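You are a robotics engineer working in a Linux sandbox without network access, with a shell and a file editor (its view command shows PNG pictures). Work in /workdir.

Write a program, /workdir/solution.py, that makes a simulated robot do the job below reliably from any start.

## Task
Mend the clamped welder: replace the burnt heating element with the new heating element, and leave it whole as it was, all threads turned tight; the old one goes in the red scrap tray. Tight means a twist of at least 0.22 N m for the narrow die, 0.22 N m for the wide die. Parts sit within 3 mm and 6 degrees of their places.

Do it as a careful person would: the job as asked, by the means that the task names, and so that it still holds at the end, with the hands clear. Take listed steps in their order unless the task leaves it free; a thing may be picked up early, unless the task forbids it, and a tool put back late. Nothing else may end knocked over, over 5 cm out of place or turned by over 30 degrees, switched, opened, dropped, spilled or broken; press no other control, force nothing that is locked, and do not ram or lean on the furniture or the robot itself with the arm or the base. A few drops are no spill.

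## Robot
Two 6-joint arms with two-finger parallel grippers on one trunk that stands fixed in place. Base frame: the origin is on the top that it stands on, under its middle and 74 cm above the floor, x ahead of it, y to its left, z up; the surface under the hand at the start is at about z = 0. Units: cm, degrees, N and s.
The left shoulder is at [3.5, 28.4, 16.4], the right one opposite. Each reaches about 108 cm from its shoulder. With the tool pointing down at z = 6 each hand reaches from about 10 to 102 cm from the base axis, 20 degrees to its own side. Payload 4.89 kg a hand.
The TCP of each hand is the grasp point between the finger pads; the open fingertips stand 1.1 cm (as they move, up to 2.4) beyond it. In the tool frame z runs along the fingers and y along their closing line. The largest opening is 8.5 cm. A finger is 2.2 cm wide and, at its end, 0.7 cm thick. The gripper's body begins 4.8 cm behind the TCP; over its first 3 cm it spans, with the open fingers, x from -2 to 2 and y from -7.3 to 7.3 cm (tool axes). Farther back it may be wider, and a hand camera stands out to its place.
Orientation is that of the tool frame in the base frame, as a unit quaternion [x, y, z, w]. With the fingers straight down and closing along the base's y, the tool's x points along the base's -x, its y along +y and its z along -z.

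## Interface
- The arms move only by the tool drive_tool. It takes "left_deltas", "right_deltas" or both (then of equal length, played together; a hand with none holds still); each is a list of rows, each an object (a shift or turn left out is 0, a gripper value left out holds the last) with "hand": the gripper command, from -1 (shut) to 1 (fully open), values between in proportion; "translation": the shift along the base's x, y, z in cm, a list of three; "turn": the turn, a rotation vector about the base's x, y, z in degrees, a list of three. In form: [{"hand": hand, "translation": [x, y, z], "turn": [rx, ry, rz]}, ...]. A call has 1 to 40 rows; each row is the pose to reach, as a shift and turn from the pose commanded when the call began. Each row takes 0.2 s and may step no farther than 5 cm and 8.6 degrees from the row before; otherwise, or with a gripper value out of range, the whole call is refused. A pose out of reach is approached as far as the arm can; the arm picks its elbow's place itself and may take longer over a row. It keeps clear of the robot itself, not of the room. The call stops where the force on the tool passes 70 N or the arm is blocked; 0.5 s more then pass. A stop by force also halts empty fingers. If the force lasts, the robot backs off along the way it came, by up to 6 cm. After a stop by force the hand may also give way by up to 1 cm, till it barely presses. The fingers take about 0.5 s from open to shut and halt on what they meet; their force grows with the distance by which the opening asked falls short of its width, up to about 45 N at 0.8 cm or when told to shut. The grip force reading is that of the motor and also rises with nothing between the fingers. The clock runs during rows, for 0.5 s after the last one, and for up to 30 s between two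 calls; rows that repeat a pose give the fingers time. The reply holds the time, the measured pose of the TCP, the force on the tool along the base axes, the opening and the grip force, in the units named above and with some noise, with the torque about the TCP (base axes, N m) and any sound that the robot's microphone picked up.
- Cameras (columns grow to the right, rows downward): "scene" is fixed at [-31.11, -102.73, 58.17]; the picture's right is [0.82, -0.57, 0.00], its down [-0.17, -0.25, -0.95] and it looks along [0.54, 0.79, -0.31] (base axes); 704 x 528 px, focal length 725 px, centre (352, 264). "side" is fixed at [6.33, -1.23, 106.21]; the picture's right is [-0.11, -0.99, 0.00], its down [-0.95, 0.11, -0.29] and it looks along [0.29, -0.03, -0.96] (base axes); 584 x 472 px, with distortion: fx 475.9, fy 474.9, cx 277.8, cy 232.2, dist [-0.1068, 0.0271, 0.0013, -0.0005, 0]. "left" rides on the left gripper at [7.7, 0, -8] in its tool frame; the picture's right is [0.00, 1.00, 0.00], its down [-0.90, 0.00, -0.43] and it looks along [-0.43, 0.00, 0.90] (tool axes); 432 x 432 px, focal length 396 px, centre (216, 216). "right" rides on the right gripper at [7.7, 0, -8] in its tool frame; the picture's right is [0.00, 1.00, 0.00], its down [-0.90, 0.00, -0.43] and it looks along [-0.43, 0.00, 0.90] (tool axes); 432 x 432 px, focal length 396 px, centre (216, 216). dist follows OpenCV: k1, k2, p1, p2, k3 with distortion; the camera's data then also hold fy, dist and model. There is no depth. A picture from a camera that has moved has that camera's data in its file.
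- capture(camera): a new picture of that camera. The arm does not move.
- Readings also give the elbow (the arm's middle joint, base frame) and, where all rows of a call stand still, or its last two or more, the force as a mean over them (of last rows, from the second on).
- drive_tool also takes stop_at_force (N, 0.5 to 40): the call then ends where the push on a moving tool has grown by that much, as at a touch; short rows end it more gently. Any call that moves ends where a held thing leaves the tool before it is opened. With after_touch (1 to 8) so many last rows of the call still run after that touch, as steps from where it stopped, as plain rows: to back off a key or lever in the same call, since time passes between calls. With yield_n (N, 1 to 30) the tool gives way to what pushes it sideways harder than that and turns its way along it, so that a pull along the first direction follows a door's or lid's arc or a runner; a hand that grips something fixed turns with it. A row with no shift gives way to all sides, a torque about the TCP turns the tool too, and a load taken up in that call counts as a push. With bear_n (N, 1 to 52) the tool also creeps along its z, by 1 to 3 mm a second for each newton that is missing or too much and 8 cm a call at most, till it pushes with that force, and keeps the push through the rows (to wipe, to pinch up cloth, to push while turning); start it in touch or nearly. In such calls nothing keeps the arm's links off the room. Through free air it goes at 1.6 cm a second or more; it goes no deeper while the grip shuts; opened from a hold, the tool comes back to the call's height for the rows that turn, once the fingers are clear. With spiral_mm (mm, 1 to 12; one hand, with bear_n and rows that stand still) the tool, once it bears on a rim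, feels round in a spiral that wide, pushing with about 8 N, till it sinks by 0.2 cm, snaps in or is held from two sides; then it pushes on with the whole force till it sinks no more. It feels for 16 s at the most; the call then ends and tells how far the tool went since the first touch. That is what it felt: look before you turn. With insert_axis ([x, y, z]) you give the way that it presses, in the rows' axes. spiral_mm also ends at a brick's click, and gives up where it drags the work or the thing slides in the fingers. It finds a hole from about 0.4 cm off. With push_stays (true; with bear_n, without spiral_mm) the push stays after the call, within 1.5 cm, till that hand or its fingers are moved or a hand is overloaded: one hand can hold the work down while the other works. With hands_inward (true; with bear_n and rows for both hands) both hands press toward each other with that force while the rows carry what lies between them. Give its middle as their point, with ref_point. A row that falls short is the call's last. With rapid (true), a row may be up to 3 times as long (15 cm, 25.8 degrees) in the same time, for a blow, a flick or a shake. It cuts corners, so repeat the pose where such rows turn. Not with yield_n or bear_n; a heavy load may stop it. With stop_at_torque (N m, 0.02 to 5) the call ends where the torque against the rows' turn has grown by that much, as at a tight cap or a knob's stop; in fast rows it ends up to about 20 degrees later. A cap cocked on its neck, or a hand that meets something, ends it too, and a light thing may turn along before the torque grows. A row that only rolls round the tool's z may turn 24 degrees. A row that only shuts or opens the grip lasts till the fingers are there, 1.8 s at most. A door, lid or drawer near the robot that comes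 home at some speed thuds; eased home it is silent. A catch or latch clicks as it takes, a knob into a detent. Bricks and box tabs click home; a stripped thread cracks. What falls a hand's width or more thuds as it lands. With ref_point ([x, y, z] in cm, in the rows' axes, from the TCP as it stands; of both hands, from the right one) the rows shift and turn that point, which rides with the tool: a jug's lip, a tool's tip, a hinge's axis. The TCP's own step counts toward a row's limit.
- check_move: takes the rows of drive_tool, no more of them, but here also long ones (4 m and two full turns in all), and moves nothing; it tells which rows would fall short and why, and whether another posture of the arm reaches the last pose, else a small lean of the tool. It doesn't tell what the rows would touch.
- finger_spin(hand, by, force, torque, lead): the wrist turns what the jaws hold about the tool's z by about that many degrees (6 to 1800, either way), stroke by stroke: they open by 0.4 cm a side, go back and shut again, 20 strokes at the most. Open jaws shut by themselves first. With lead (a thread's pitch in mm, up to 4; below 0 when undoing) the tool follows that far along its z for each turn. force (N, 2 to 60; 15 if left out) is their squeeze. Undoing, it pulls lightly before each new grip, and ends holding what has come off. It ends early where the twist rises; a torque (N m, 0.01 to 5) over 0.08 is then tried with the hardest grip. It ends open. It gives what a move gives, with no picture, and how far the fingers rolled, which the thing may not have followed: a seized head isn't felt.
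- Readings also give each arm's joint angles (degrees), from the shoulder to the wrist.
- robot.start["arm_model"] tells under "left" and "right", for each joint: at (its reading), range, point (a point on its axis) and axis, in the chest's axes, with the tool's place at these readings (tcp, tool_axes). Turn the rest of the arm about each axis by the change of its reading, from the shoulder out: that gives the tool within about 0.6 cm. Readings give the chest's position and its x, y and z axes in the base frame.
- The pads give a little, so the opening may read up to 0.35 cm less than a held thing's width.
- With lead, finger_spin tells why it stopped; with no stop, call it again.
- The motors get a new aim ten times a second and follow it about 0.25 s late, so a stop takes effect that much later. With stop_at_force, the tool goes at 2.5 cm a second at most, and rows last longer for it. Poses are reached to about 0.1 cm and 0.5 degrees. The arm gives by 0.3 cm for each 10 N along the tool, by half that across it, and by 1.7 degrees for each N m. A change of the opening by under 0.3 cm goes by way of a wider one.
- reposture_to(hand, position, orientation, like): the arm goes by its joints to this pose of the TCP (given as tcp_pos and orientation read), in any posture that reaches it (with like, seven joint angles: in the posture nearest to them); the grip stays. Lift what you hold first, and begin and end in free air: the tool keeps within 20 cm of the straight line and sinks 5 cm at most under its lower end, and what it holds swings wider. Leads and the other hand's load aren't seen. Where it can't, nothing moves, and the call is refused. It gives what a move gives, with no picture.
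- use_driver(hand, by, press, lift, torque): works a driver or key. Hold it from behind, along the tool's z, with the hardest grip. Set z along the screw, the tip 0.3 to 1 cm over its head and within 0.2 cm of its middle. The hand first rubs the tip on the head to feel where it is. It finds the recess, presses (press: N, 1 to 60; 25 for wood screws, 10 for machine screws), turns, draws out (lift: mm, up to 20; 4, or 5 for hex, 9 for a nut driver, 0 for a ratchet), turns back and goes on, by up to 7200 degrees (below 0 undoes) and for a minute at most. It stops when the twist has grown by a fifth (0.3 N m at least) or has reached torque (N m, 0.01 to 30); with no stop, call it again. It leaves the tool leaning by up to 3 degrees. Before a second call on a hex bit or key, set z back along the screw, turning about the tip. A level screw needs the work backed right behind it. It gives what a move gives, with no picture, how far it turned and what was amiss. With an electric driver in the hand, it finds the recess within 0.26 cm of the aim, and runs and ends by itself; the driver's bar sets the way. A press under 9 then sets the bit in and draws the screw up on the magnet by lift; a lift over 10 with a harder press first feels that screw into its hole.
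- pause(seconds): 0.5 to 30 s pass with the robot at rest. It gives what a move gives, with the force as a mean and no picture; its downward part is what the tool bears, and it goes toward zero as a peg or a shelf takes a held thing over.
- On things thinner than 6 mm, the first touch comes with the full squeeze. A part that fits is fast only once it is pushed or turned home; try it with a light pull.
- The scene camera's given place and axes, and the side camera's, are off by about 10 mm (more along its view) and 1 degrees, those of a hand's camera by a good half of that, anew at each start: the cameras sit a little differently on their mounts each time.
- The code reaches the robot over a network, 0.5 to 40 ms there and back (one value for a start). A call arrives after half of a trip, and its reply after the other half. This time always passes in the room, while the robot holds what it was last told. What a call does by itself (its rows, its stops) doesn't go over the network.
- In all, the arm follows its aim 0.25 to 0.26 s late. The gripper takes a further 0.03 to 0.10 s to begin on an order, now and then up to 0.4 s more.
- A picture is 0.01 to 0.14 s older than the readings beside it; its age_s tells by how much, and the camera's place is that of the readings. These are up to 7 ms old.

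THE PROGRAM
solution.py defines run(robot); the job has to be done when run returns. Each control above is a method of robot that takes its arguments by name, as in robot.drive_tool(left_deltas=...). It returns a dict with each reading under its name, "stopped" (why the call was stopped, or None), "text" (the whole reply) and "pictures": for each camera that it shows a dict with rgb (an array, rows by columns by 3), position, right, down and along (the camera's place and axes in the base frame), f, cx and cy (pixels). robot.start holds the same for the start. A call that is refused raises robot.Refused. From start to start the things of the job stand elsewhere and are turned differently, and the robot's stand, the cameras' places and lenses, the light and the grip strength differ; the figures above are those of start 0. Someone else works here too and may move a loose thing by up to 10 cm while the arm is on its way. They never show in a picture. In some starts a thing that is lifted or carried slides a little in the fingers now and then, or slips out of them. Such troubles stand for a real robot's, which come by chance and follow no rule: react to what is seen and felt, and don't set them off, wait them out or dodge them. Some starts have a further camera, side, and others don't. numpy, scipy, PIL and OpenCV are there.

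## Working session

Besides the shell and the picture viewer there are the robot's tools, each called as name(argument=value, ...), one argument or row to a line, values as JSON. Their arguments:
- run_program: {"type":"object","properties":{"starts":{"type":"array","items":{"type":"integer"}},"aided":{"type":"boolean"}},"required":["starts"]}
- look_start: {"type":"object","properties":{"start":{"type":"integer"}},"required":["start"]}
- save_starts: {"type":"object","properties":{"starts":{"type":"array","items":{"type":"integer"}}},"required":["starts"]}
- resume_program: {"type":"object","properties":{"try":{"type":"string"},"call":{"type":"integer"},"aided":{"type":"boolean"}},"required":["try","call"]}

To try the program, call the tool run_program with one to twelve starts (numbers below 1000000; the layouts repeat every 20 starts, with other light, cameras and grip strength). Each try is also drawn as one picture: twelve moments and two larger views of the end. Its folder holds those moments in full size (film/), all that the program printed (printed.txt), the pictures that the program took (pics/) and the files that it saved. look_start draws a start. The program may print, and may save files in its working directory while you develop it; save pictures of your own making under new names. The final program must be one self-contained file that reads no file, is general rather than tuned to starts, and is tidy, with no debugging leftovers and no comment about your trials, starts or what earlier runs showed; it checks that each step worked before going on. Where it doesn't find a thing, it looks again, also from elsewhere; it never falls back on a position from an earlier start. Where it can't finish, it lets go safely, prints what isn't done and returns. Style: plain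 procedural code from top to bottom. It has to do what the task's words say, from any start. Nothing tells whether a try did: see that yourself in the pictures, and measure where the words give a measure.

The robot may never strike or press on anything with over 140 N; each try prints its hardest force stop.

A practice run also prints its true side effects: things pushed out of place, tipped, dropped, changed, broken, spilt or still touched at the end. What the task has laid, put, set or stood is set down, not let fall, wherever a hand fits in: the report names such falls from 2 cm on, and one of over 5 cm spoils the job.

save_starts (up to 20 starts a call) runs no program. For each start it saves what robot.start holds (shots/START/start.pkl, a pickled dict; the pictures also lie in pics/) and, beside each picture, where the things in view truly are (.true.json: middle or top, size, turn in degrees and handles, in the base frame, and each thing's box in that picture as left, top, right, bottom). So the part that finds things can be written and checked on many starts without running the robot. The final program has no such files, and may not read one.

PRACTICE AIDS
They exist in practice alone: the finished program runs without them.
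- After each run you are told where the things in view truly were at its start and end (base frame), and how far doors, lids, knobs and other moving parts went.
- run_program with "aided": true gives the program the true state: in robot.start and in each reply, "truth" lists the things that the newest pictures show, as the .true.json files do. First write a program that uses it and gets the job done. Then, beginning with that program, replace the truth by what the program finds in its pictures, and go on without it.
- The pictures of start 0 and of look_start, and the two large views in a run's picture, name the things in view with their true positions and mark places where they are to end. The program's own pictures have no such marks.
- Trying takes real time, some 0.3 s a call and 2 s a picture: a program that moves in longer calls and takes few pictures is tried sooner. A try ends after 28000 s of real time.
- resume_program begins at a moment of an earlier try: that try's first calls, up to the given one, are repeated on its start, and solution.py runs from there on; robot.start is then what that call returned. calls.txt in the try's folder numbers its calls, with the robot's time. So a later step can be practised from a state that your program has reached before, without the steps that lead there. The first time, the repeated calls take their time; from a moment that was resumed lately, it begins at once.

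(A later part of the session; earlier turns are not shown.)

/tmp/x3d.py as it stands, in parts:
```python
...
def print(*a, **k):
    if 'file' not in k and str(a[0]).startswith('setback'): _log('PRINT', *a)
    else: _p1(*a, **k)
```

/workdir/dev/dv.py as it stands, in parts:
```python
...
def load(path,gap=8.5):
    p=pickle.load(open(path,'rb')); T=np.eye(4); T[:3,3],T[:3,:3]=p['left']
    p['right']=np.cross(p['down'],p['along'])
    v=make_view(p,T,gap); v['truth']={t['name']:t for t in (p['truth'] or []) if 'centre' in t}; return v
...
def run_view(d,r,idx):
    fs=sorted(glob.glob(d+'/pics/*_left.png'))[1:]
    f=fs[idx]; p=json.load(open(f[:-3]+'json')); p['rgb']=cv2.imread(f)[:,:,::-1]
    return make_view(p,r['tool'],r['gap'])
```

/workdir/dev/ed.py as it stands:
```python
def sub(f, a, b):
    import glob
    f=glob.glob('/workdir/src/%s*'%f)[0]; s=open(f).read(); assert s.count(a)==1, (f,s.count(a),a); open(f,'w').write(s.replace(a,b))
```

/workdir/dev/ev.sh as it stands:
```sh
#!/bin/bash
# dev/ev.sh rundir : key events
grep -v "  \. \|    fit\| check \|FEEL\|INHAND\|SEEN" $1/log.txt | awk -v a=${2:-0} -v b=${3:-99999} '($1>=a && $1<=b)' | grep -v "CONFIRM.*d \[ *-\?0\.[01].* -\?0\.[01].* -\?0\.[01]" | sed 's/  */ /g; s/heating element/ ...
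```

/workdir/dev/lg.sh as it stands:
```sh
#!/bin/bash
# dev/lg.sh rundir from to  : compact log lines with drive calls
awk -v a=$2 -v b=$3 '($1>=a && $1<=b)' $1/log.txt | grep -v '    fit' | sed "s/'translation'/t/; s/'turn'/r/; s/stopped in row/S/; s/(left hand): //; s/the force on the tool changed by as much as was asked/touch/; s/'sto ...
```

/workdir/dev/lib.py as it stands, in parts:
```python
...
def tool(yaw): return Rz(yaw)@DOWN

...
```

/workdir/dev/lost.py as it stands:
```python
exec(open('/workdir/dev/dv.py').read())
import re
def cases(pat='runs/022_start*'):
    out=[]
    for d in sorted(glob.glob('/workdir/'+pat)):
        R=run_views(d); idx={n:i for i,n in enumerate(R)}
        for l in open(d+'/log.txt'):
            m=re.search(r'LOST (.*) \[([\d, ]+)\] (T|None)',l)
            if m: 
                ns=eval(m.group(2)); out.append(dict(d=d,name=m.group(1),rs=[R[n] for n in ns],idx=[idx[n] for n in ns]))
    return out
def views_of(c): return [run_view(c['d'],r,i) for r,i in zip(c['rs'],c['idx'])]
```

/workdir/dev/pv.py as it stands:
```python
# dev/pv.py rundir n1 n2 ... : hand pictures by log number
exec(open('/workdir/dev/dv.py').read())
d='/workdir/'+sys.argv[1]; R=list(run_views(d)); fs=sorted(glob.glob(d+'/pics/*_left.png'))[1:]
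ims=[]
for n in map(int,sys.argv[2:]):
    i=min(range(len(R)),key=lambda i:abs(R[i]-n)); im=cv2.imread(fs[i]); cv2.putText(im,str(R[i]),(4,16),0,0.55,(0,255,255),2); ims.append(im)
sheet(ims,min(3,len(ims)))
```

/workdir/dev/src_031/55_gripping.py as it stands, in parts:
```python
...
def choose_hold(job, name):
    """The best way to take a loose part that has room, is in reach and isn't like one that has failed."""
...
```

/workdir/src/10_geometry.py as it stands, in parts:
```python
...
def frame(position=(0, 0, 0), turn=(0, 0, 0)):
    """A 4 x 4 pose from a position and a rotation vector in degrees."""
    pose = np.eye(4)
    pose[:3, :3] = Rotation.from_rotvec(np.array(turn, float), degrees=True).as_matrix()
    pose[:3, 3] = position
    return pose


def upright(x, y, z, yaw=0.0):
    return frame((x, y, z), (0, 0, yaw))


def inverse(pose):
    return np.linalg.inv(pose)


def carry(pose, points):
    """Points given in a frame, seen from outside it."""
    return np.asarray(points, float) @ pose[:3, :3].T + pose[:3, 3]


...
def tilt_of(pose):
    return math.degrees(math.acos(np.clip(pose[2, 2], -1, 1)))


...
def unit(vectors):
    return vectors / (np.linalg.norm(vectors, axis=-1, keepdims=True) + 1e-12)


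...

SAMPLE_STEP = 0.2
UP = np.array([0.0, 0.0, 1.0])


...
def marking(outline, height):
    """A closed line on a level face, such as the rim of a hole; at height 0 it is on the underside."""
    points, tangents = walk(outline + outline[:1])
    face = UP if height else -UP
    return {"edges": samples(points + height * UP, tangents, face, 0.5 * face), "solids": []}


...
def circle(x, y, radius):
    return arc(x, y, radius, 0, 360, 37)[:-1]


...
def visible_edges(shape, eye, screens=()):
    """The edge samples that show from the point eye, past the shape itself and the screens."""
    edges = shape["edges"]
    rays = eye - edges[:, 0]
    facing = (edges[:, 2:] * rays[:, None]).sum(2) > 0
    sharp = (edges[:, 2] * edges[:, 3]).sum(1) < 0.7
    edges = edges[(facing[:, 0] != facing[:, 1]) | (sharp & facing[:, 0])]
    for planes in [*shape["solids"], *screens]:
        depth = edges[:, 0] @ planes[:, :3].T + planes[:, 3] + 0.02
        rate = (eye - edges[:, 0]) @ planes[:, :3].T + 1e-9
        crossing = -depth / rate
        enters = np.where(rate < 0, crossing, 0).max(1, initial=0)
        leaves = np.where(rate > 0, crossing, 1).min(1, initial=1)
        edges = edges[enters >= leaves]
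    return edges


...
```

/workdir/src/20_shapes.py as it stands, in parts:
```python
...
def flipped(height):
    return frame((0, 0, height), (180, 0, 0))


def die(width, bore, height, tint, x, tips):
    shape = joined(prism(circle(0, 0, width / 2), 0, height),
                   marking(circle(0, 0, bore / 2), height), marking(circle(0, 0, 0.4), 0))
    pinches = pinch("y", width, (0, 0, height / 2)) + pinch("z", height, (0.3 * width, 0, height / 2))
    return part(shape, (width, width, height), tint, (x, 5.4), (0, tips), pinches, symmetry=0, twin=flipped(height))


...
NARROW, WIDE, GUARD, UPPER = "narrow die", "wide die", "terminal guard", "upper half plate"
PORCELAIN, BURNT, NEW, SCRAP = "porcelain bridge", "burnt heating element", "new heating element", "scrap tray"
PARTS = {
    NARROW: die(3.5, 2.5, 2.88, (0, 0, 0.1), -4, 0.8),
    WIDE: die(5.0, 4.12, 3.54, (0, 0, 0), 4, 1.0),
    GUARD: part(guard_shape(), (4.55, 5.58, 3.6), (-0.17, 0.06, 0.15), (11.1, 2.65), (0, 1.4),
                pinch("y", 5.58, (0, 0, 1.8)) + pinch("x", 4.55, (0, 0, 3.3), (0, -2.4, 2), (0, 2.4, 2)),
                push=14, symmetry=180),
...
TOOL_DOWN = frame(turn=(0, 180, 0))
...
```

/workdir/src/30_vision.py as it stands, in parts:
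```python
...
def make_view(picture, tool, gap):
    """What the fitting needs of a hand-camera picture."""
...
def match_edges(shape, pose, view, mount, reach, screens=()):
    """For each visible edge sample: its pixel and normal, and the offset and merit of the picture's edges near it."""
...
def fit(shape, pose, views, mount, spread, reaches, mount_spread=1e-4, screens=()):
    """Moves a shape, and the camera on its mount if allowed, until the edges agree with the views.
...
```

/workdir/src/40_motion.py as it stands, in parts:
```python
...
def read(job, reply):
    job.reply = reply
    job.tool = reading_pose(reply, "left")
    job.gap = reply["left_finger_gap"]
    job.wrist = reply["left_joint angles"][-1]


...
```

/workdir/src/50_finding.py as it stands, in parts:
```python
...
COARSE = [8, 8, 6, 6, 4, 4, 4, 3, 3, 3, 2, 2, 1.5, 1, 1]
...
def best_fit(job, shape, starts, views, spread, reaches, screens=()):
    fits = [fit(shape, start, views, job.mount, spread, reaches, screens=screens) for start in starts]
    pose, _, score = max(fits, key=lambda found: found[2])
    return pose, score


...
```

View /workdir/dev/v1.png

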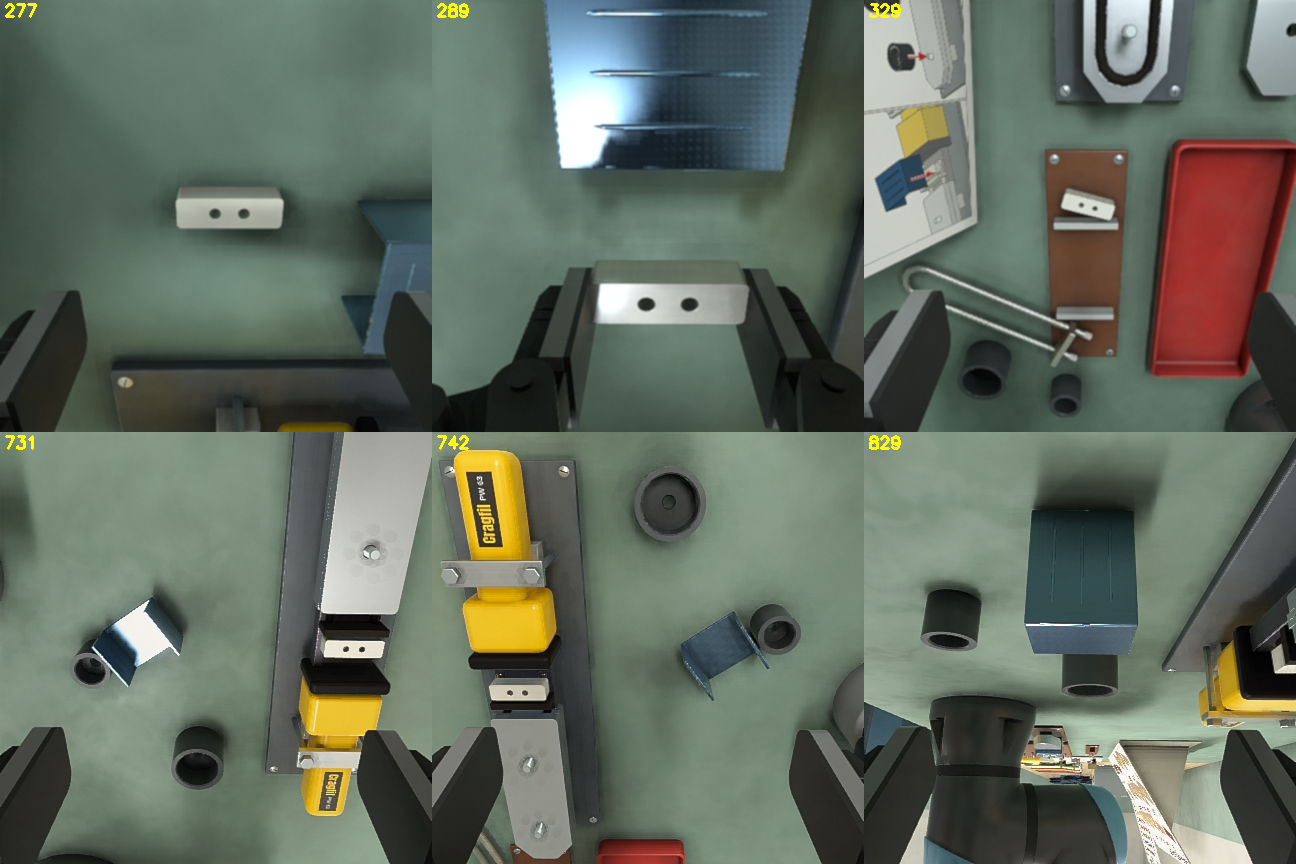

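```bash
cd /workdir; ls runs/033_start146/pics | wc -l; ls runs/033_start146/pics | sed -n '1,12p;$p' | tr '\n' ' '; ls runs/033_start146/pics/*_left.png | tail -30 | xargs -n1 basename | tr '\n' ' '; cat > dev/t73.py <<'E'
exec(open('/workdir/dev/dv.py').read())
for f in ['40_motion','50_finding']: exec(open('/workdir/src/%s.py'%f).read())
def inhand(names, pats=('026','031','033')):
    for d in sorted(sum([glob.glob('/workdir/runs/%s_*'%p) for p in pats],[])):
        try: R=pickle.load(open(d+'/rec.pkl','rb'))
        except Exception: continue
        fs={int(f.split('/')[-1].split('_')[0]):f for f in glob.glob(d+'/pics/*_left.png')}
        js=sorted(fs.items())[1:]
        for i,r in enumerate(R):
            if r['stack'][0]=='measure_in_hand' and r['held'] in names:
                for k,f in js:
                    p=json.load(open(f[:-3]+'json'))
                    if abs(np.linalg.norm(np.array(p['position'])-r['tool'][:3,3])-11.1)<0.5 and np.linalg.norm(carry(inverse(r['tool']),p['position'])-(7.7,0,-8))<0.25 and abs(k-1-i)<1: 
                        p['rgb']=cv2.imread(f)[:,:,::-1]; yield d[-12:],r,make_view(p,r['tool'],r['gap']); break
if __name__=='__main__':
  for d,r,view in inhand([PORCELAIN]):
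    job=SimpleNamespace(mount=r['mount'],tool=r['tool'],in_hand=r['in_hand']); name=r['held']; expected=job.tool@job.in_hand
    pose, score = best_fit(job, PARTS[name].shape, [expected], [view], [0.3, 0.2, 0.02, 0.3, 0.5, 0.3], COARSE)
    changes = [frame((x, 0, z)) for x, z in [(-0.4, 0), (0.4, 0), (0, -0.4), (0, 0.4), (0, 0.8)]]
    changes += [frame(1.5 * UP, (0, swing, 0)) @ frame(-1.5 * UP) for swing in (-42, -28, -15, -6, 6, 15, 28, 42)]
    slid, ss = best_fit(job, PARTS[name].shape, [job.tool @ c @ job.in_hand for c in changes], [view], [0.5, 0.2, 0.5, 0.3, 3, 0.3], [12, 12] + COARSE)
    t=r['truth'].get(name,{})
    if ss>score+0.03 or min(t.get('tilt',0),180-t.get('tilt',0))>4 or score<0.6: print(d,r['n'],'%.2f %.2f'%(score,ss),'tilt %.0f'%tilt_of(slid),(slid-pose)[:3,3],'T',t.get('tilt'),t.get('foot_top_z'),'%.2f'%pose[2,3])
E
python3 dev/t73.py
```

```text
328
000_left.json 000_left.png 000_right.json 000_right.png 000_scene.json 000_scene.png 000_side.json 000_side.png 005_left.json 005_left.png 009_left.json 009_left.png 999_left.png 787_left.png 798_left.png 818_left.png 822_left.png 827_left.png 832_left.png 836_left.png 859_left.png 863_left.png 867_left.png 873_left.png 877_left.png 887_left.png 905_left.png 909_left.png 913_left.png 919_left.png 923_left.png 944_left.png 948_left.png 952_left.png 957_left.png 961_left.png 972_left.png 979_left.png 984_left.png 988_left.png 992_left.png 996_left.png 999_left.png 
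```

```bash
cd /workdir; sed -i "s|fs=sorted(glob.glob(d+'/pics/\*_left.png'))\[1:\]|fs=sorted(glob.glob(d+'/pics/*_left.png'),key=lambda f:int(f.split('/')[-1].split('_')[0]))[1:]|" dev/dv.py dev/pv.py; python3 - <<'E'
s=open('/workdir/dev/t73.py').read()
a=s.index("        fs={int"); b=s.index("if __name__")
s=s[:a]+"""        for i,r in enumerate(R):
            if r['stack'][0]=='measure_in_hand' and r['held'] in names: yield d[-12:],r,run_view(d,r,i)
"""+s[b:]
open('/workdir/dev/t73.py','w').write(s)
E
python3 dev/t73.py
```

```text
026_start104 317 0.83 0.88 tilt 50 [ 0.03 -0.43 -0.35] T 0 [7.8, 9.0] 7.81
026_start112 342 0.84 0.88 tilt 1 [0.   0.07 0.06] T 1 [7.6, 8.8] 7.64
026_start116 315 0.83 0.89 tilt 48 [-0.03 -0.46 -0.33] T 1 [7.6, 8.9] 7.71
031_start125 203 0.81 0.84 tilt 50 [-0.04 -0.33 -0.23] T 0 [3.0, 4.2] 3.04
031_start127 209 0.87 0.91 tilt 50 [ 0.04 -0.41 -0.32] T 0 [3.0, 4.2] 3.00
031_start128 302 0.69 0.83 tilt 2 [-0.01  0.17  0.16] T 2 [7.7, 9.0] 7.65
031_start130 276 0.66 0.74 tilt 3 [0.   0.1  0.07] T 2 [3.1, 4.4] 3.10
031_start138 402 0.80 0.88 tilt 46 [0.02 0.32 0.85] T 1 [7.8, 9.0] 7.79
033_start146 742 0.58 0.86 tilt 49 [ 0.06 -0.16  0.02] T 5 [3.0, 4.3] 3.06
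033_start146 829 0.85 0.91 tilt 50 [ 0.08 -0.56 -0.5 ] T 0 [2.9, 4.2] 3.02
033_start146 912 0.86 0.90 tilt 2 [-0.   -0.01  0.02] T 2 [3.0, 4.3] 3.02
033_start146 1089 0.83 0.88 tilt 49 [ 0.1  -0.53 -0.44] T 1 [7.6, 8.8] 7.63
033_start147 205 0.84 0.92 tilt 49 [ 0.01 -0.49 -0.38] T 0 [3.0, 4.2] 3.02
033_start147 289 0.85 0.92 tilt 49 [ 0.03 -0.63 -0.55] T 179 [2.9, 4.2] 2.92
033_start147 372 0.88 0.92 tilt 49 [ 0.02 -0.48 -0.38] T 180 [3.0, 4.2] 2.94
033_start148 207 0.82 0.86 tilt 52 [ 0.05 -0.22 -0.12] T 0 [2.9, 4.1] 2.90
033_start149 237 0.73 0.78 tilt 1 [-0.01  0.09  0.12] T 1 [3.2, 4.4] 3.13
```

```bash
cd /workdir; cat > /tmp/e5.py <<'E'
exec(open('/workdir/dev/ed.py').read())
sub('20', '''    rays = eye - edges[:, 0]
    facing = (edges[:, 2:] * rays[:, None]).sum(2) > 0
    sharp = (edges[:, 2] * edges[:, 3]).sum(1) < 0.7
    edges = edges[(facing[:, 0] != facing[:, 1]) | (sharp & facing[:, 0])]
''', '''    first, second = (edges[:, 2:] * unit(eye - edges[:, 0])[:, None]).sum(2).T
    sharp = (edges[:, 2] * edges[:, 3]).sum(1) < 0.7
    marked = np.linalg.norm(edges[:, 3], axis=1) < 0.7
    edges = edges[((first > 0) != (second > 0)) | sharp & (first > GRAZING * marked)]
''') if False else None
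E
grep -n "def visible_edges" src/*; python3 - <<'E'
exec(open('/workdir/dev/ed.py').read())
sub('10', '''    rays = eye - edges[:, 0]
    facing = (edges[:, 2:] * rays[:, None]).sum(2) > 0
    sharp = (edges[:, 2] * edges[:, 3]).sum(1) < 0.7
    edges = edges[(facing[:, 0] != facing[:, 1]) | (sharp & facing[:, 0])]
''', '''    first, second = (edges[:, 2:] * unit(eye - edges[:, 0])[:, None]).sum(2).T
    sharp = (edges[:, 2] * edges[:, 3]).sum(1) < 0.7
    marked = np.linalg.norm(edges[:, 3], axis=1) < 0.7
    edges = edges[((first > 0) != (second > 0)) | sharp & (first > GRAZING * marked)]
''')
sub('10', 'SAMPLE_STEP = 0.2\n', 'SAMPLE_STEP = 0.2\nGRAZING = 0.2\n')
sub('20', 'marking(circle(0, 0, 0.4), 0))', 'marking(circle(0, 0, 0.46), 0))')
E
python3 dev/t72.py; cat > dev/t74.py <<'E'
__name__='x'; exec(open('/workdir/dev/t73.py').read())
def ev(name,p,view,m): return (match_edges(PARTS[name].shape,p,view,m,1)[4]-0.45).sum()
n=0
for d,r,view in inhand(sys.argv[1].split(',') if len(sys.argv)>1 else PARTS):
    job=SimpleNamespace(mount=r['mount'],tool=r['tool'],in_hand=r['in_hand']); name=r['held']; expected=job.tool@job.in_hand
    pose, score = best_fit(job, PARTS[name].shape, [expected], [view], [0.3, 0.2, 0.02, 0.3, 0.5, 0.3], COARSE)
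    changes = [frame((x, 0, z)) for x, z in [(-0.4, 0), (0.4, 0), (0, -0.4), (0, 0.4), (0, 0.8)]]
    changes += [frame(1.5 * UP, (0, swing, 0)) @ frame(-1.5 * UP) for swing in (-42, -28, -15, -6, 6, 15, 28, 42)]
    F=[fit(PARTS[name].shape, job.tool @ c @ job.in_hand, [view], job.mount, [0.5, 0.2, 0.5, 0.3, 3, 0.3], [12, 12] + COARSE) for c in changes]
    a=max(F,key=lambda f:f[2]); b=max(F,key=lambda f:ev(name,f[0],view,job.mount))
    t=r['truth'].get(name,{}); tt=t.get('tilt',0); tt=min(tt,180-tt); n+=1
    if a[2]>score+0.06 or b[2]>score+0.06 or tt>4: print(d[-3:],r['n'],name[:6],'%.2f e%.0f t%.0f z%.2f'%(score,ev(name,pose,view,job.mount),tilt_of(pose),pose[2,3]),*['| %.2f e%.0f t%.0f z%.2f'%(f[2],ev(name,f[0],view,job.mount),tilt_of(f[0]),f[0][2,3]) for f in (a,b)],'T',tt,t.get('foot_top_z'))
print(n)
E
(python3 dev/t74.py "narrow die,wide die,porcelain bridge" > /tmp/o1 &  python3 dev/t74.py "terminal guard,upper half plate,new heating element,burnt heating element" > /tmp/o2; wait); cat /tmp/o1 /tmp/o2
```

```text
src/10_geometry.py:179:def visible_edges(shape, eye, screens=()):
last [[ 0.    1.   -0.  ]
 [20.65 -5.99  1.76]]
[[ 0.   -1.   -0.  ]
 [20.67 -3.12  1.73]] 0.73 [(109, 37.2), (111, 30.6), (123, 41.0), (148, 32.1), (145, -1.5)]
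[[-0.    1.    0.  ]
 [20.68 -6.    1.76]] 0.76 [(109, 37.4), (111, 30.7), (148, 40.2), (123, 48.8), (120, 26.6)]
112 413 wide d 0.53 e12 t0 z7.65 | 0.60 e19 t1 z7.76 | 0.60 e19 t1 z7.76 T 0 [7.6, 11.2]
121 366 wide d 0.49 e6 t0 z7.60 | 0.59 e22 t1 z7.48 | 0.59 e22 t1 z7.48 T 1 [7.4, 11.0]
123 91 narrow 0.61 e19 t0 z3.11 | 0.67 e26 t0 z3.20 | 0.67 e26 t0 z3.20 T 0 [3.0, 6.0]
127 92 narrow 0.51 e11 t0 z3.10 | 0.66 e24 t0 z2.88 | 0.66 e24 t0 z2.88 T 0 [2.8, 5.7]
127 151 wide d 0.42 e-2 t1 z3.10 | 0.68 e40 t1 z2.52 | 0.68 e40 t1 z2.52 T 1 [2.4, 6.0]
127 383 wide d 0.42 e-3 t0 z7.59 | 0.53 e16 t0 z7.49 | 0.53 e16 t0 z7.49 T 1 [7.4, 11.0]
127 438 narrow 0.28 e-15 t1 z7.65 | 0.56 e14 t0 z7.21 | 0.56 e14 t0 z7.21 T 0 [7.1, 10.0]
128 302 porcel 0.69 e22 t0 z7.65 | 0.83 e33 t2 z7.81 | 0.83 e33 t2 z7.81 T 2 [7.7, 9.0]
130 276 porcel 0.66 e19 t0 z3.10 | 0.74 e26 t3 z3.18 | 0.74 e26 t3 z3.18 T 2 [3.1, 4.4]
138 402 porcel 0.80 e31 t1 z7.79 | 0.86 e36 t1 z7.94 | 0.86 e36 t1 z7.94 T 1 [7.8, 9.0]
138 529 wide d 0.33 e-16 t1 z7.68 | 0.50 e10 t0 z7.18 | 0.50 e10 t0 z7.18 T 0 [7.2, 10.7]
138 586 narrow 0.42 e-1 t0 z7.47 | 0.51 e8 t1 z7.36 | 0.51 e8 t1 z7.36 T 0 [7.3, 10.3]
143 499 narrow 0.51 e9 t0 z7.35 | 0.57 e15 t1 z7.26 | 0.57 e15 t1 z7.26 T 0 [7.3, 10.2]
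146 742 porcel 0.58 e13 t1 z3.06 | 0.84 e27 t49 z3.09 | 0.83 e33 t5 z3.09 T 5 [3.0, 4.3]
159 149 wide d 0.31 e-24 t1 z2.92 | 0.69 e42 t0 z2.21 | 0.69 e42 t0 z2.21 T 0 [2.2, 5.7]
176
104 176 termin 0.40 e-5 t2 z2.85 | 0.83 e77 t1 z2.36 | 0.83 e77 t1 z2.36 T 1 [2.3, 6.0]
111 369 termin 0.67 e46 t1 z8.02 | 0.77 e65 t0 z8.09 | 0.77 e65 t0 z8.09 T 1 [8.0, 11.7]
112 296 new he 0.59 e36 t0 z8.96 | 0.68 e55 t1 z9.12 | 0.68 e55 t1 z9.11 T 0 [8.8, 10.9]
112 361 upper  0.60 e19 t1 z7.72 | 0.69 e32 t0 z7.62 | 0.69 e32 t0 z7.62 T 0 [7.5, 8.8]
114 293 new he 0.48 e13 t1 z8.99 | 0.66 e46 t5 z9.68 | 0.66 e46 t5 z9.67 T 5 [8.6, 12.3]
114 317 new he 0.58 e22 t0 z8.90 | 0.69 e47 t2 z9.18 | 0.69 e47 t2 z9.18 T 1 [8.6, 11.0]
115 322 new he 0.61 e45 t0 z8.96 | 0.72 e72 t2 z9.25 | 0.72 e72 t2 z9.25 T 1 [8.7, 11.1]
116 293 new he 0.58 e25 t0 z9.10 | 0.72 e57 t1 z8.88 | 0.71 e58 t2 z8.89 T 3 [8.1, 11.1]
116 439 upper  0.38 e-6 t1 z7.64 | 0.78 e52 t0 z7.28 | 0.78 e52 t0 z7.28 T 0 [7.1, 8.5]
120 291 new he 0.65 e49 t0 z9.07 | 0.72 e62 t2 z9.20 | 0.71 e65 t1 z9.15 T 0 [8.8, 11.0]
121 168 termin 0.69 e49 t0 z2.85 | 0.80 e72 t0 z2.78 | 0.80 e72 t0 z2.78 T 0 [2.7, 6.4]
122 345 new he 0.62 e39 t0 z8.92 | 0.69 e54 t1 z9.15 | 0.69 e54 t1 z9.15 T 1 [8.7, 10.9]
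125 242 burnt  0.62 e40 t0 z4.67 | 0.68 e56 t0 z4.84 | 0.68 e56 t0 z4.84 T 0 [4.5, 6.6]
127 249 burnt  0.65 e48 t7 z4.24 | 0.70 e65 t7 z4.35 | 0.70 e65 t7 z4.35 T 7 [3.0, 7.2]
127 342 upper  0.40 e1 t1 z7.73 | 0.74 e53 t0 z7.48 | 0.74 e53 t0 z7.48 T 0 [7.3, 8.7]
128 242 burnt  0.63 e36 t1 z4.62 | 0.69 e55 t0 z4.84 | 0.69 e55 t0 z4.84 T 0 [4.5, 6.6]
128 280 new he 0.66 e49 t0 z8.97 | 0.73 e67 t0 z8.71 | 0.73 e67 t0 z8.71 T 2 [8.0, 10.9]
129 245 burnt  0.64 e44 t0 z4.70 | 0.72 e64 t0 z4.88 | 0.72 e64 t0 z4.88 T 0 [4.5, 6.7]
130 314 burnt  0.64 e45 t1 z4.69 | 0.70 e60 t0 z4.87 | 0.70 e60 t0 z4.87 T 0 [4.5, 6.7]
130 352 new he 0.54 e13 t1 z9.07 | 0.61 e45 t5 z9.77 | 0.61 e45 t5 z9.77 T 0 [8.9, 11.0]
130 359 new he 0.60 e33 t0 z9.00 | 0.68 e48 t3 z9.17 | 0.68 e48 t3 z9.17 T 2 [8.7, 11.4]
133 167 termin 0.74 e54 t0 z2.98 | 0.81 e75 t1 z2.91 | 0.81 e75 t1 z2.91 T 0 [2.9, 6.6]
133 316 new he 0.55 e24 t0 z9.07 | 0.72 e66 t2 z9.40 | 0.72 e66 t2 z9.40 T 2 [8.8, 11.4]
133 321 new he 0.62 e32 t0 z8.86 | 0.73 e68 t1 z9.08 | 0.73 e68 t1 z9.08 T 1 [8.6, 10.9]
133 332 new he 0.34 e-18 t1 z8.68 | 0.73 e70 t13 z6.86 | 0.72 e70 t14 z6.80 T 15 [4.0, 11.1]
138 295 new he 0.62 e38 t0 z8.91 | 0.70 e56 t1 z9.05 | 0.69 e57 t1 z9.03 T 1 [8.6, 11.0]
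138 323 new he 0.62 e34 t0 z8.89 | 0.70 e52 t2 z9.08 | 0.70 e52 t2 z9.08 T 1 [8.5, 11.0]
138 381 new he 0.60 e26 t0 z9.05 | 0.67 e50 t1 z9.33 | 0.67 e50 t1 z9.33 T 1 [8.7, 11.0]
142 167 termin 0.64 e40 t1 z2.84 | 0.71 e53 t1 z2.80 | 0.71 e53 t1 z2.80 T 0 [2.7, 6.4]
143 355 new he 0.60 e40 t0 z9.02 | 0.67 e56 t1 z9.30 | 0.67 e56 t1 z9.30 T 2 [8.8, 11.4]
144 446 upper  0.54 e18 t0 z7.67 | 0.77 e57 t0 z7.57 | 0.77 e57 t0 z7.57 T 1 [7.4, 8.8]
145 169 termin 0.47 e5 t1 z3.03 | 0.78 e68 t1 z2.73 | 0.78 e69 t1 z2.73 T 1 [2.6, 6.3]
145 245 burnt  0.42 e-2 t0 z4.76 | 0.57 e36 t3 z4.51 | 0.57 e36 t3 z4.51 T 4 [3.5, 6.9]
146 989 new he 0.60 e33 t0 z9.05 | 0.76 e76 t3 z8.58 | 0.76 e76 t3 z8.58 T 5 [7.2, 11.2]
147 412 burnt  0.67 e59 t7 z4.20 | 0.69 e61 t6 z4.19 | 0.68 e62 t7 z4.24 T 7 [3.0, 7.2]
148 369 new he 0.66 e55 t0 z9.06 | 0.73 e70 t0 z9.21 | 0.73 e70 t0 z9.20 T 1 [8.8, 10.9]
149 219 upper  0.68 e36 t1 z3.73 | 0.78 e46 t0 z3.79 | 0.78 e46 t0 z3.79 T 0 [3.7, 4.9]
159 187 upper  0.67 e37 t0 z3.77 | 0.75 e49 t0 z3.73 | 0.75 e49 t0 z3.73 T 1 [3.7, 4.9]
159 283 new he 0.54 e10 t0 z9.03 | 0.68 e48 t5 z8.27 | 0.68 e48 t5 z8.26 T 7 [6.8, 11.1]
187
```

```bash
cd /workdir; f(){ dev/lg.sh runs/033_start$1 $2 $3 230 | grep -v "FEEL" | sed 's/ F \[.*\] T \[[^]]*\]//' ; echo; }; f 150 187 190; f 146 185 190; f 146 541 549; f 146 571 578;  f 146 600 631 | tail -12
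```

```text
 187  329.3 check every row is in reach
 187  329.3 GRIP narrow die False w 3.5 skew 0.0 up [-1. -0. -0.] tool [25.59  4.58  2.83] y-50.4 t39.9
 188  351.0   . 22 {t: [-2.11, 7.28, 0.0], r: [20.61, -24.16, -97.08]} [24.08, 4.43, 24.6] g 8.47 0.0 j 44.6 
 189  355.1   . 20 {t: [-0.87, 3.0, -17.18], r: [-5.59, -10.36, -40.73]} [23.13, 7.41, 13.33] g 8.47 0.0 j -9.0 
 190  359.7   . 20 {t: [0.89, -3.11, 11.28], r: [5.67, 11.08, 43.53]} [23.98, 4.41, 24.58] g 8.47 0.1 j 48.3 
 190  359.7 PRINT setback: the arm didn't get through

 185  326.3 check left hand would fall short: row 7 (row 7: the arm would meet the robot's body; short by 9.2 cm and 0.0 degrees; no clear posture reaches the last pose from here
 186  326.3 check left hand would fall short: row 7 (row 7: the arm would meet the robot's body; short by 9.2 cm and 0.0 degrees; no clear posture reaches the last pose from here
 187  326.3 check every row is in reach
 187  326.3 GRIP narrow die False w 3.5 skew 0.0 up [-1. -0. -0.] tool [21.    9.52  2.75] y-10.1 t40.1
 188  349.4   . 22 {t: [-4.11, 7.02, 0.0], r: [28.64, -26.35, -89.79]} [17.46, 9.6, 24.66] g 8.54 0.0 j 63.6 
 189  351.0   . 10 {t: [-0.33, 0.57, -17.31], r: [-2.5, -4.93, -7.53]} [17.23, 10.07, 23.14] g 8.54 0.1 j 52.8 S 6 the arm was blocked; the commanded pose is now the measured 
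 190  351.9   . 20 {t: [2.63, -4.44, 1.52], r: [-10.87, 14.71, 60.5]} [17.27, 10.11, 22.9] g 8.54 0.1 j 53.1 S 2 the arm was blocked (forearm on something outside); the comm
 190  351.9 PRINT setback: the arm didn't get through

 541  988.5 check left hand would fall short: row 3 (row 3: the arm would meet the robot's body; short by 3.2 cm and 0.0 degrees; no clear posture reaches the last pose from here
 542  988.5 check left hand would fall short: row 9 (row 9: the arm would meet the robot's body; short by 1.8 cm and 0.0 degrees; another posture of the arm reaches the last pose
 543  988.5 check every row is in reach
 543  988.5 GRIP terminal guard False w 4.55 skew 0.0 up [0. 0. 1.] tool [20.62  1.68  3.77] y-90.5 t39.9
 544 1005.8   . 22 {t: [0.04, 9.15, 0.0], r: [15.32, -24.4, -109.98]} [20.69, -0.08, 24.6] g 8.49 0.1 j 36.9 
 545 1009.9   . 18 {t: [0.03, 5.59, -16.24], r: [-13.05, -9.08, -67.98]} [20.79, 5.56, 8.57] g 8.49 0.0 j -61.8 
 546 1009.9 CONFIRM terminal guard [20.57 -2.42  2.85] y-0.8 t89.9 d [-0.   -0.04  0.  ] T [20.7, -0.6, 2.8] y-1.0 t90 z[0.0, 5.6]
 547 1012.4   . 1 {'hand': 0.36} [20.79, 5.56, 8.58] g 5.81 0.1 j -61.8 
 548 1013.1   . 2 {t: [-0.12, -1.31, -1.7], r: [-0.27, -0.29, -0.14]} [20.7, 5.21, 8.05] g 5.81 0.0 j -60.6 
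 549 1014.0   . 2 {t: [0.09, 0.35, 0.53], r: [-0.0, 0.0, -0.0]} [20.75, 5.53, 8.55] g 5.81 0.1 j -61.5 
 549 1014.0 PRINT setback: the arm didn't get through

 571 1038.2 check left hand would fall short: row 3 (row 3: the arm would meet the robot's body; short by 2.7 cm and 0.0 degrees; no clear posture reaches the last pose from here
 572 1038.2 check every row is in reach
 572 1038.2 GRIP terminal guard False w 4.55 skew 0.0 up [0. 0. 1.] tool [20.61  0.44  6.08] y-90.6 t44.9
 573 1059.3   . 22 {t: [0.05, 8.34, 0.0], r: [17.52, -25.93, -106.05]} [20.7, -0.9, 24.76] g 8.47 0.1 j 41.9 
 574 1063.5   . 19 {t: [0.03, 5.56, -14.35], r: [-15.25, -11.63, -71.56]} [20.7, 4.62, 11.62] g 8.47 0.0 j -61.8 
 575 1063.5 CONFIRM terminal guard [20.57 -2.44  2.83] y-0.8 t89.9 d [ 0.   -0.04  0.  ] T [20.7, -0.6, 2.8] y-1.0 t90 z[0.0, 5.6]
 576 1066.2   . 1 {'hand': 0.36} [20.69, 4.62, 11.64] g 5.78 0.1 j -61.7 
 577 1066.9   . 2 {t: [-0.03, -1.35, -2.69], r: [-0.12, -0.22, -0.06]} [20.66, 4.53, 11.43] g 5.78 0.1 j -61.4 
 578 1067.9   . 2 {t: [0.03, 0.09, 0.21], r: [-0.07, 0.08, -0.03]} [20.7, 4.63, 11.63] g 5.78 0.1 j -61.7 
 578 1067.9 PRINT setback: the arm didn't get through

 623 1122.7 check left hand would fall short: row 7 (row 7: the arm would meet the robot's body; short by 4.5 cm and 0.0 degrees; no clear posture reaches the last pose from here
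 624 1122.7 check every row is in reach
 624 1122.7 SPOT terminal guard [20.29 -0.54  0.53] y-90.0 t10.9 tool [20.13 -0.54  4.74] y0.0 t39.1
 625 1127.9   . 22 {t: [1.29, -2.11, 1.8], r: [48.96, -27.42, -56.79]} [21.93, -0.43, 8.57] g 4.62 28.5 j 88.6 
 626 1131.1   . 13 {t: [-1.74, -0.1, -0.86], r: [4.55, -25.11, -28.67]} [20.17, -0.51, 7.72] g 4.62 28.4 j 68.9 
 627 1133.2   . 8 {t: [0.0, 0.0, -2.38]} {saf: 3.5} [20.19, -0.57, 5.34] g 4.62 28.5 j 68.9 
 628 1135.5   . 22 {t: [0.0, 0.0, -2.2]} {saf: 3.5} [20.11, -0.52, 4.76] g 4.62 29.0 j 68.9 S 9 touch; the c
 629 1136.4   . 1 {'hand': 0.35} [20.11, -0.52, 4.76] g 5.79 0.0 j 68.9 
 630 1137.1   . 3 {t: [-3.78, -0.0, 4.66], r: [-0.0, 0.0, 0.0]} [19.09, -0.47, 6.08] g 5.79 0.1 j 70.6 
 631 1137.9   . 3 {t: [1.02, -0.05, -1.32], r: [0.07, 0.15, 0.15]} [19.07, -0.47, 6.1] g 5.79 0.0 j 70.7 
 631 1137.9 PRINT setback: the arm didn't get through
```

```bash
cd /workdir; ls runs/033_start146/film | head -20
```

```text
00_0s.png
01_74s.png
02_128s.png
03_214s.png
04_344s.png
05_536s.png
06_743s.png
07_981s.png
08_1211s.png
09_1493s.png
10_1844s.png
11_2200s.png
```

View /workdir/runs/033_start146/pics/000_scene.png

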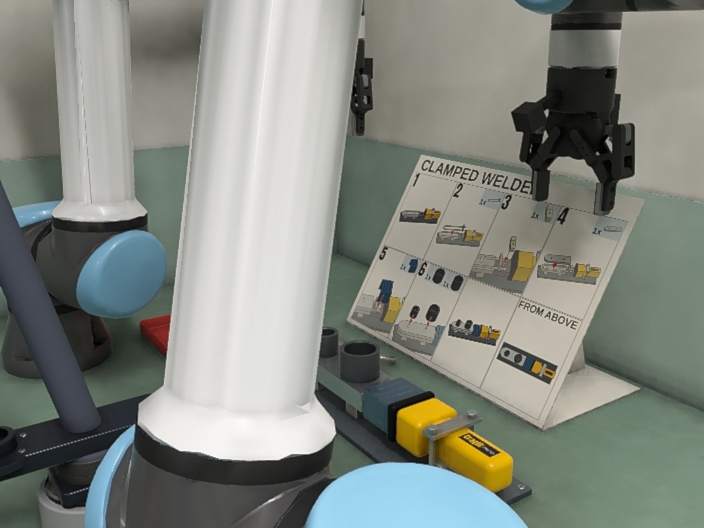

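```bash
cd /workdir; f(){ dev/lg.sh runs/033_start$1 $2 $3 200 | grep -v "FEEL\|check" | sed 's/ T \[[^]]*\] g/ g/' ; echo; }; f 147 449 450; f 147 476 477; f 147 334 335; f 144 406 412; dev/ev.sh runs/033_start144 413 450 170 | head -5; dev/ev.sh runs/033_start143 300 345 170; grep -h " 32[01] " runs/033_start143/log.txt | grep fit | cut -c1-150;  dev/ev.sh runs/033_start148 420 450 170 | head -5
```

```text
 449  807.5   . 2 {t: [-0.11, -0.09, -2.14], r: [0.39, -0.39, -0.26]} [32.93, 30.21, 7.01] F [0.4, -0.2, 0.2] g 6.0 0.1 j 150.5 
 450  810.1   . 10 {t: [-0.06, 0.07, -3.99]} {saf: 8} [32.86, 30.33, 3.46] F [0.6, 0.0, 0.6] g 6.0 0.2 j 150.3 S 10 touch; the 
 450  810.1 PRINT setback: something is in the way of the fingers at the new heating element

 476  878.0   . 2 {t: [-0.25, -0.02, -2.09], r: [0.32, -0.81, -0.18]} [32.99, 30.21, 6.7] F [-0.2, -0.2, 0.3] g 5.98 0.0 j -29.5 
 477  880.7   . 11 {t: [-0.08, 0.05, -4.0]} {saf: 8} [32.86, 30.28, 3.46] F [-0.2, 0.2, 1.9] g 6.02 0.8 j -29.7 S 11 touch; the 
 477  880.7 PRINT setback: something is in the way of the fingers at the new heating element

 334  593.6   . 2 {t: [0.18, 0.05, -1.99], r: [-0.99, 0.24, -0.54]} [30.54, 14.81, 6.85] F [0.8, 0.2, 0.4] g 5.63 0.1 j 102.7 
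 335  596.4   . 11 {t: [0.04, 0.18, -4.07]} {saf: 8} [30.57, 14.84, 3.52] F [1.2, -1.0, 2.3] g 5.63 0.2 j 102.7 S 11 touch; the 
 335  596.4 PRINT setback: something is in the way of the fingers at the porcelain bridge

 406  698.0 CONFIRM porcelain bridge [ 38.11 -14.1    4.55] y-90.6 t0.2 d [-0.06 -0.04  0.04] T [38.2, -14.2, 5.1] y89.0 t0 z[4.5, 5.7]
 406  698.0 DONE porcelain bridge fit_part
 407  698.0 GRIP upper half plate True w 5.6 skew 0.0 up [0. 0. 1.] tool [26.18 -2.88  2.22] y-89.9 t0.2
 408  700.5   . 8 {t: [-11.94, 11.72, -4.68], r: [-0.03, -0.09, 0.26]} [26.15, -2.79, 8.24] F [0.2, 0.1, 0.5] g 8.51 0.1 j -39.7 
 409  700.5 CONFIRM upper half plate [26.18 -2.85  0.05] y-89.9 t0.2 d [-0.02  0.   -0.  ] T [26.2, -3.0, 0.6] y-90.0 t0 z[0.0, 1.2]
 410  701.9   . 1 {'hand': 0.61} [26.16, -2.79, 8.25] F [1.1, 0.3, -0.2] g 6.82 0.1 j -39.7 
 411  702.8   . 2 {t: [0.01, -0.08, -2.03], r: [0.25, 0.16, -0.23]} [26.22, -2.86, 6.08] F [0.5, 0.0, 0.2] g 6.82 0.2 j -40.2 
 412  705.5   . 10 {t: [-0.04, 0.0, -3.86]} {saf: 8} [26.2, -2.96, 2.86] F [0.1, -1.2, 0.9] g 6.82 0.4 j -40.0 S 10 touch; the 
 412  705.5 PRINT setback: something is in the way of the fingers at the upper half plate

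 432 728.0 RECOG upper half plate [419, 423, 427, 432] [28.52 -8.01 0.04] y-90.6 t0.8 0.85 520
 432 728.0 LOCATE upper half plate [28.52 -8.01 0.04] y-90.6 t0.8 T [28.6, -8.1, 0.6] y-91.0 t0 z[0.0, 1.2]
 433 728.0 GRIP upper half plate True w 5.6 skew 0.0 up [0. 0. 1.] tool [28.49 -8.01 2.22] y-90.6 t0.8
 436 752.2 CONFIRM upper half plate [28.53 -8.01 0.04] y-90.6 t0.7 d [-0.01 0. -0.01] T [28.6, -8.1, 0.6] y-91.0 t0 z[0.0, 1.2]
 317 542.0 RECOG new  [304, 308, 312, 317] [42.93 31.24 1.11] y84.5 t16.4 0.71 580
 317 542.0 LOCATE new  [42.93 31.24 1.11] y84.5 t16.4 T [43.1, 31.1, 2.1] y84.0 t16 z[-0.3, 4.4]
 318 542.0 GRIP new  True w 4.78 skew 0.0 up [0. 0. 1.] tool [44.44 38.93 3.26] y84.5 t16.4
 320 571.2 confirm RAISED the new  isn't where it was
 320 571.2 PRINT setback: the new  isn't where it was
 340 601.4 RECOG new  [327, 331, 335, 340] [51.21 34.41 -0.06] y89.9 t1.4 0.58 236
 340 601.4 LOCATE new  [51.21 34.41 -0.06] y89.9 t1.4 T [51.2, 34.3, 0.9] y90.0 t0 z[-0.1, 1.9]
 341 601.4 GRIP new  True w 4.78 skew 0.0 up [0. 0. 1.] tool [51.17 42.06 2.44] y89.9 t1.4
 320  571.2     fit 5 [320, 304, 308, 312, 317] [42.93 31.23  1.11] y84.5 t16.4 0.62
 320  571.2     fit 1 [320] [42.92 31.13  1.12] y84.7 t16.3 0.07
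 422 753.1 CONFIRM upper half plate [33.2 2.06 4.25] y-90.4 t0.0 d [-0. 0.05 0.03] T [33.2, 2.0, 4.8] y-90.0 t0 z[4.2, 5.4]
 422 753.1 DONE upper half plate fit_part
 423 753.1 GRIP terminal guard True w 5.58 skew 0.0 up [0. 0. 1.] tool [ 21.15 -11.68 3.36] y-90.1 t0.3
 425 756.0 confirm RAISED the terminal guard isn't where it was
 425 756.0 PRINT setback: the terminal guard isn't where it was
```

```bash
cd /workdir; cat dev/off.py; sed -n 1,40p dev/t51.py
```

```text
exec(open('/workdir/dev/lost.py').read())
for _f in ['40_motion','50_finding','55_gripping','60_job']: exec(open('/workdir/src/%s.py'%_f).read())
cv2.setNumThreads(1)
_G={}
def offjob(d,r,keep=lambda o,p:True):
    job=SimpleNamespace(welder=r['welder'],mount=r['mount'],table=r['welder'][2,3],places={o:p for o,p in r['places'].items() if keep(o,p)},chance=np.random.default_rng(0),held=None,failed=[],spots={},gap=8.5,tool=r['tool'])
    if d not in _G:
        R=list(run_views(d).values()); V=[run_view(d,R[i],i) for i in range(3,11)]
        _G[d]=np.median(on_skin(job,WIDE,seat_of(job,WIDE),V,[v['tints'] for v in V]),0)
    job.grey=_G[d]; return job
# planner on the drop dataset with true poses
exec(open('/workdir/dev/off.py').read())
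exec(sys.argv[2] if len(sys.argv)>2 else '')
C=cases(); TR={**pickle.load(open('/workdir/dev/tru0.pkl','rb')),**pickle.load(open('/workdir/dev/tru1.pkl','rb'))}
reachable=arm_has_room
for k in range(int(sys.argv[1]),len(C),2):
    if k not in TR: continue
    c=C[k]; name=c['name']; r=c['rs'][-1]
    job=offjob(c['d'],r,lambda o,p: o in (name,SCRAP,NEW) or apart(p,r['welder']@PARTS[o].seat)[0]<0.1)
    p=TR[k]; p=p[0] if isinstance(p,(tuple,list)) else p
    job.places[name]=facing_like(name,p,job.welder); t0=time.time()
    try:
        h=choose_hold(job,name); tool=h.pose@h.grip
        o='u%d w%.1f sk%d up%s lean%.0f/%.0f'%(h.usual,h.width,h.skew,h.up.round(1),tilt_of(tool@TOOL_DOWN),tilt_of(rests(h)[0]@h.grip@TOOL_DOWN))
    except Setback as e: o='NONE'
    print(k,name[:6],'up',p[2,:3].round(1),'->',o,'%.0fs'%(time.time()-t0),flush=True)
```

```bash
cd /workdir; cat > dev/t75.py <<'E'
exec(open('/workdir/dev/off.py').read())
reachable=arm_has_room
def mk():
    job=SimpleNamespace(welder=upright(38.2,-3,0,-90),table=0.0,places={},held=None,failed=[],failed_spots=[],spots={},gap=8.5,tool=frame((30,0,20))@TOOL_DOWN)
    return job
for name,rest in [(NEW,frame((0,0,1.35))@frame(turn=(0,-4.5,0))@frame(turn=(180,0,0))),(UPPER,flipped(1.2))]:
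  for x,y,yaw in [(26,-3,-90),(27,-3,90),(24,5,-60),(16,-20,90),(48,0,-90),(22,-8,0),(28,24,-90)]:
    job=mk(); job.places[name]=upright(x,y,0,yaw)@rest
    try:
        h=choose_hold(job,name); tool=h.pose@h.grip
        o='u%d w%.1f sk%d up%s lean%.0f'%(h.usual,h.width,h.skew,h.up.round(1),tilt_of(tool@TOOL_DOWN))+' %s %s'%(tool[:3,3],getattr(h,'swivel',None))
    except Setback as e: o='NONE'
    print(name[:5],x,y,yaw,'%.2f'%carry(job.places[name],PARTS[name].shape['edges'][:,0])[:,2].min(),o,flush=True)
E
python3 dev/t75.py
```

```text
new h 26 -3 -90 0.03 u0 w4.0 sk0 up[ 0. -0. -1.] lean0 [26.   -4.03  2.47] None
new h 27 -3 90 0.03 u0 w4.0 sk0 up[ 0. -0. -1.] lean0 [27.   -1.97  2.47] None
new h 24 5 -60 0.03 u0 w4.0 sk0 up[ 0. -0. -1.] lean0 [24.52  4.11  2.47] None
new h 16 -20 90 0.03 u0 w4.0 sk0 up[ 0. -0. -1.] lean0 [ 16.   -18.97   2.47] None
new h 48 0 -90 0.03 u0 w4.0 sk0 up[ 0. -0. -1.] lean0 [48.   -1.03  2.47] None
new h 22 -8 0 0.03 u0 w4.0 sk0 up[ 0. -0. -1.] lean0 [23.03 -8.    2.47] None
new h 28 24 -90 0.03 u0 w4.0 sk0 up[ 0. -0. -1.] lean0 [28.   22.97  2.47] None
upper 26 -3 -90 -0.00 u0 w5.6 sk0 up[-0. -0. -1.] lean0 [26.   -3.    2.08] None
upper 27 -3 90 -0.00 u0 w5.6 sk0 up[-0. -0. -1.] lean0 [27.   -3.    2.08] None
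upper 24 5 -60 -0.00 u0 w5.6 sk0 up[-0. -0. -1.] lean0 [24.    5.    2.08] None
upper 16 -20 90 -0.00 u0 w5.6 sk0 up[-0. -0. -1.] lean0 [ 16.   -20.     2.08] None
upper 48 0 -90 -0.00 u0 w5.6 sk0 up[-0. -0. -1.] lean0 [48.    0.    2.08] None
upper 22 -8 0 -0.00 u0 w5.6 sk0 up[-0. -0. -1.] lean0 [22.   -8.    2.08] None
upper 28 24 -90 -0.00 u0 w5.6 sk0 up[-0. -0. -1.] lean0 [28.   24.    2.08] None
```

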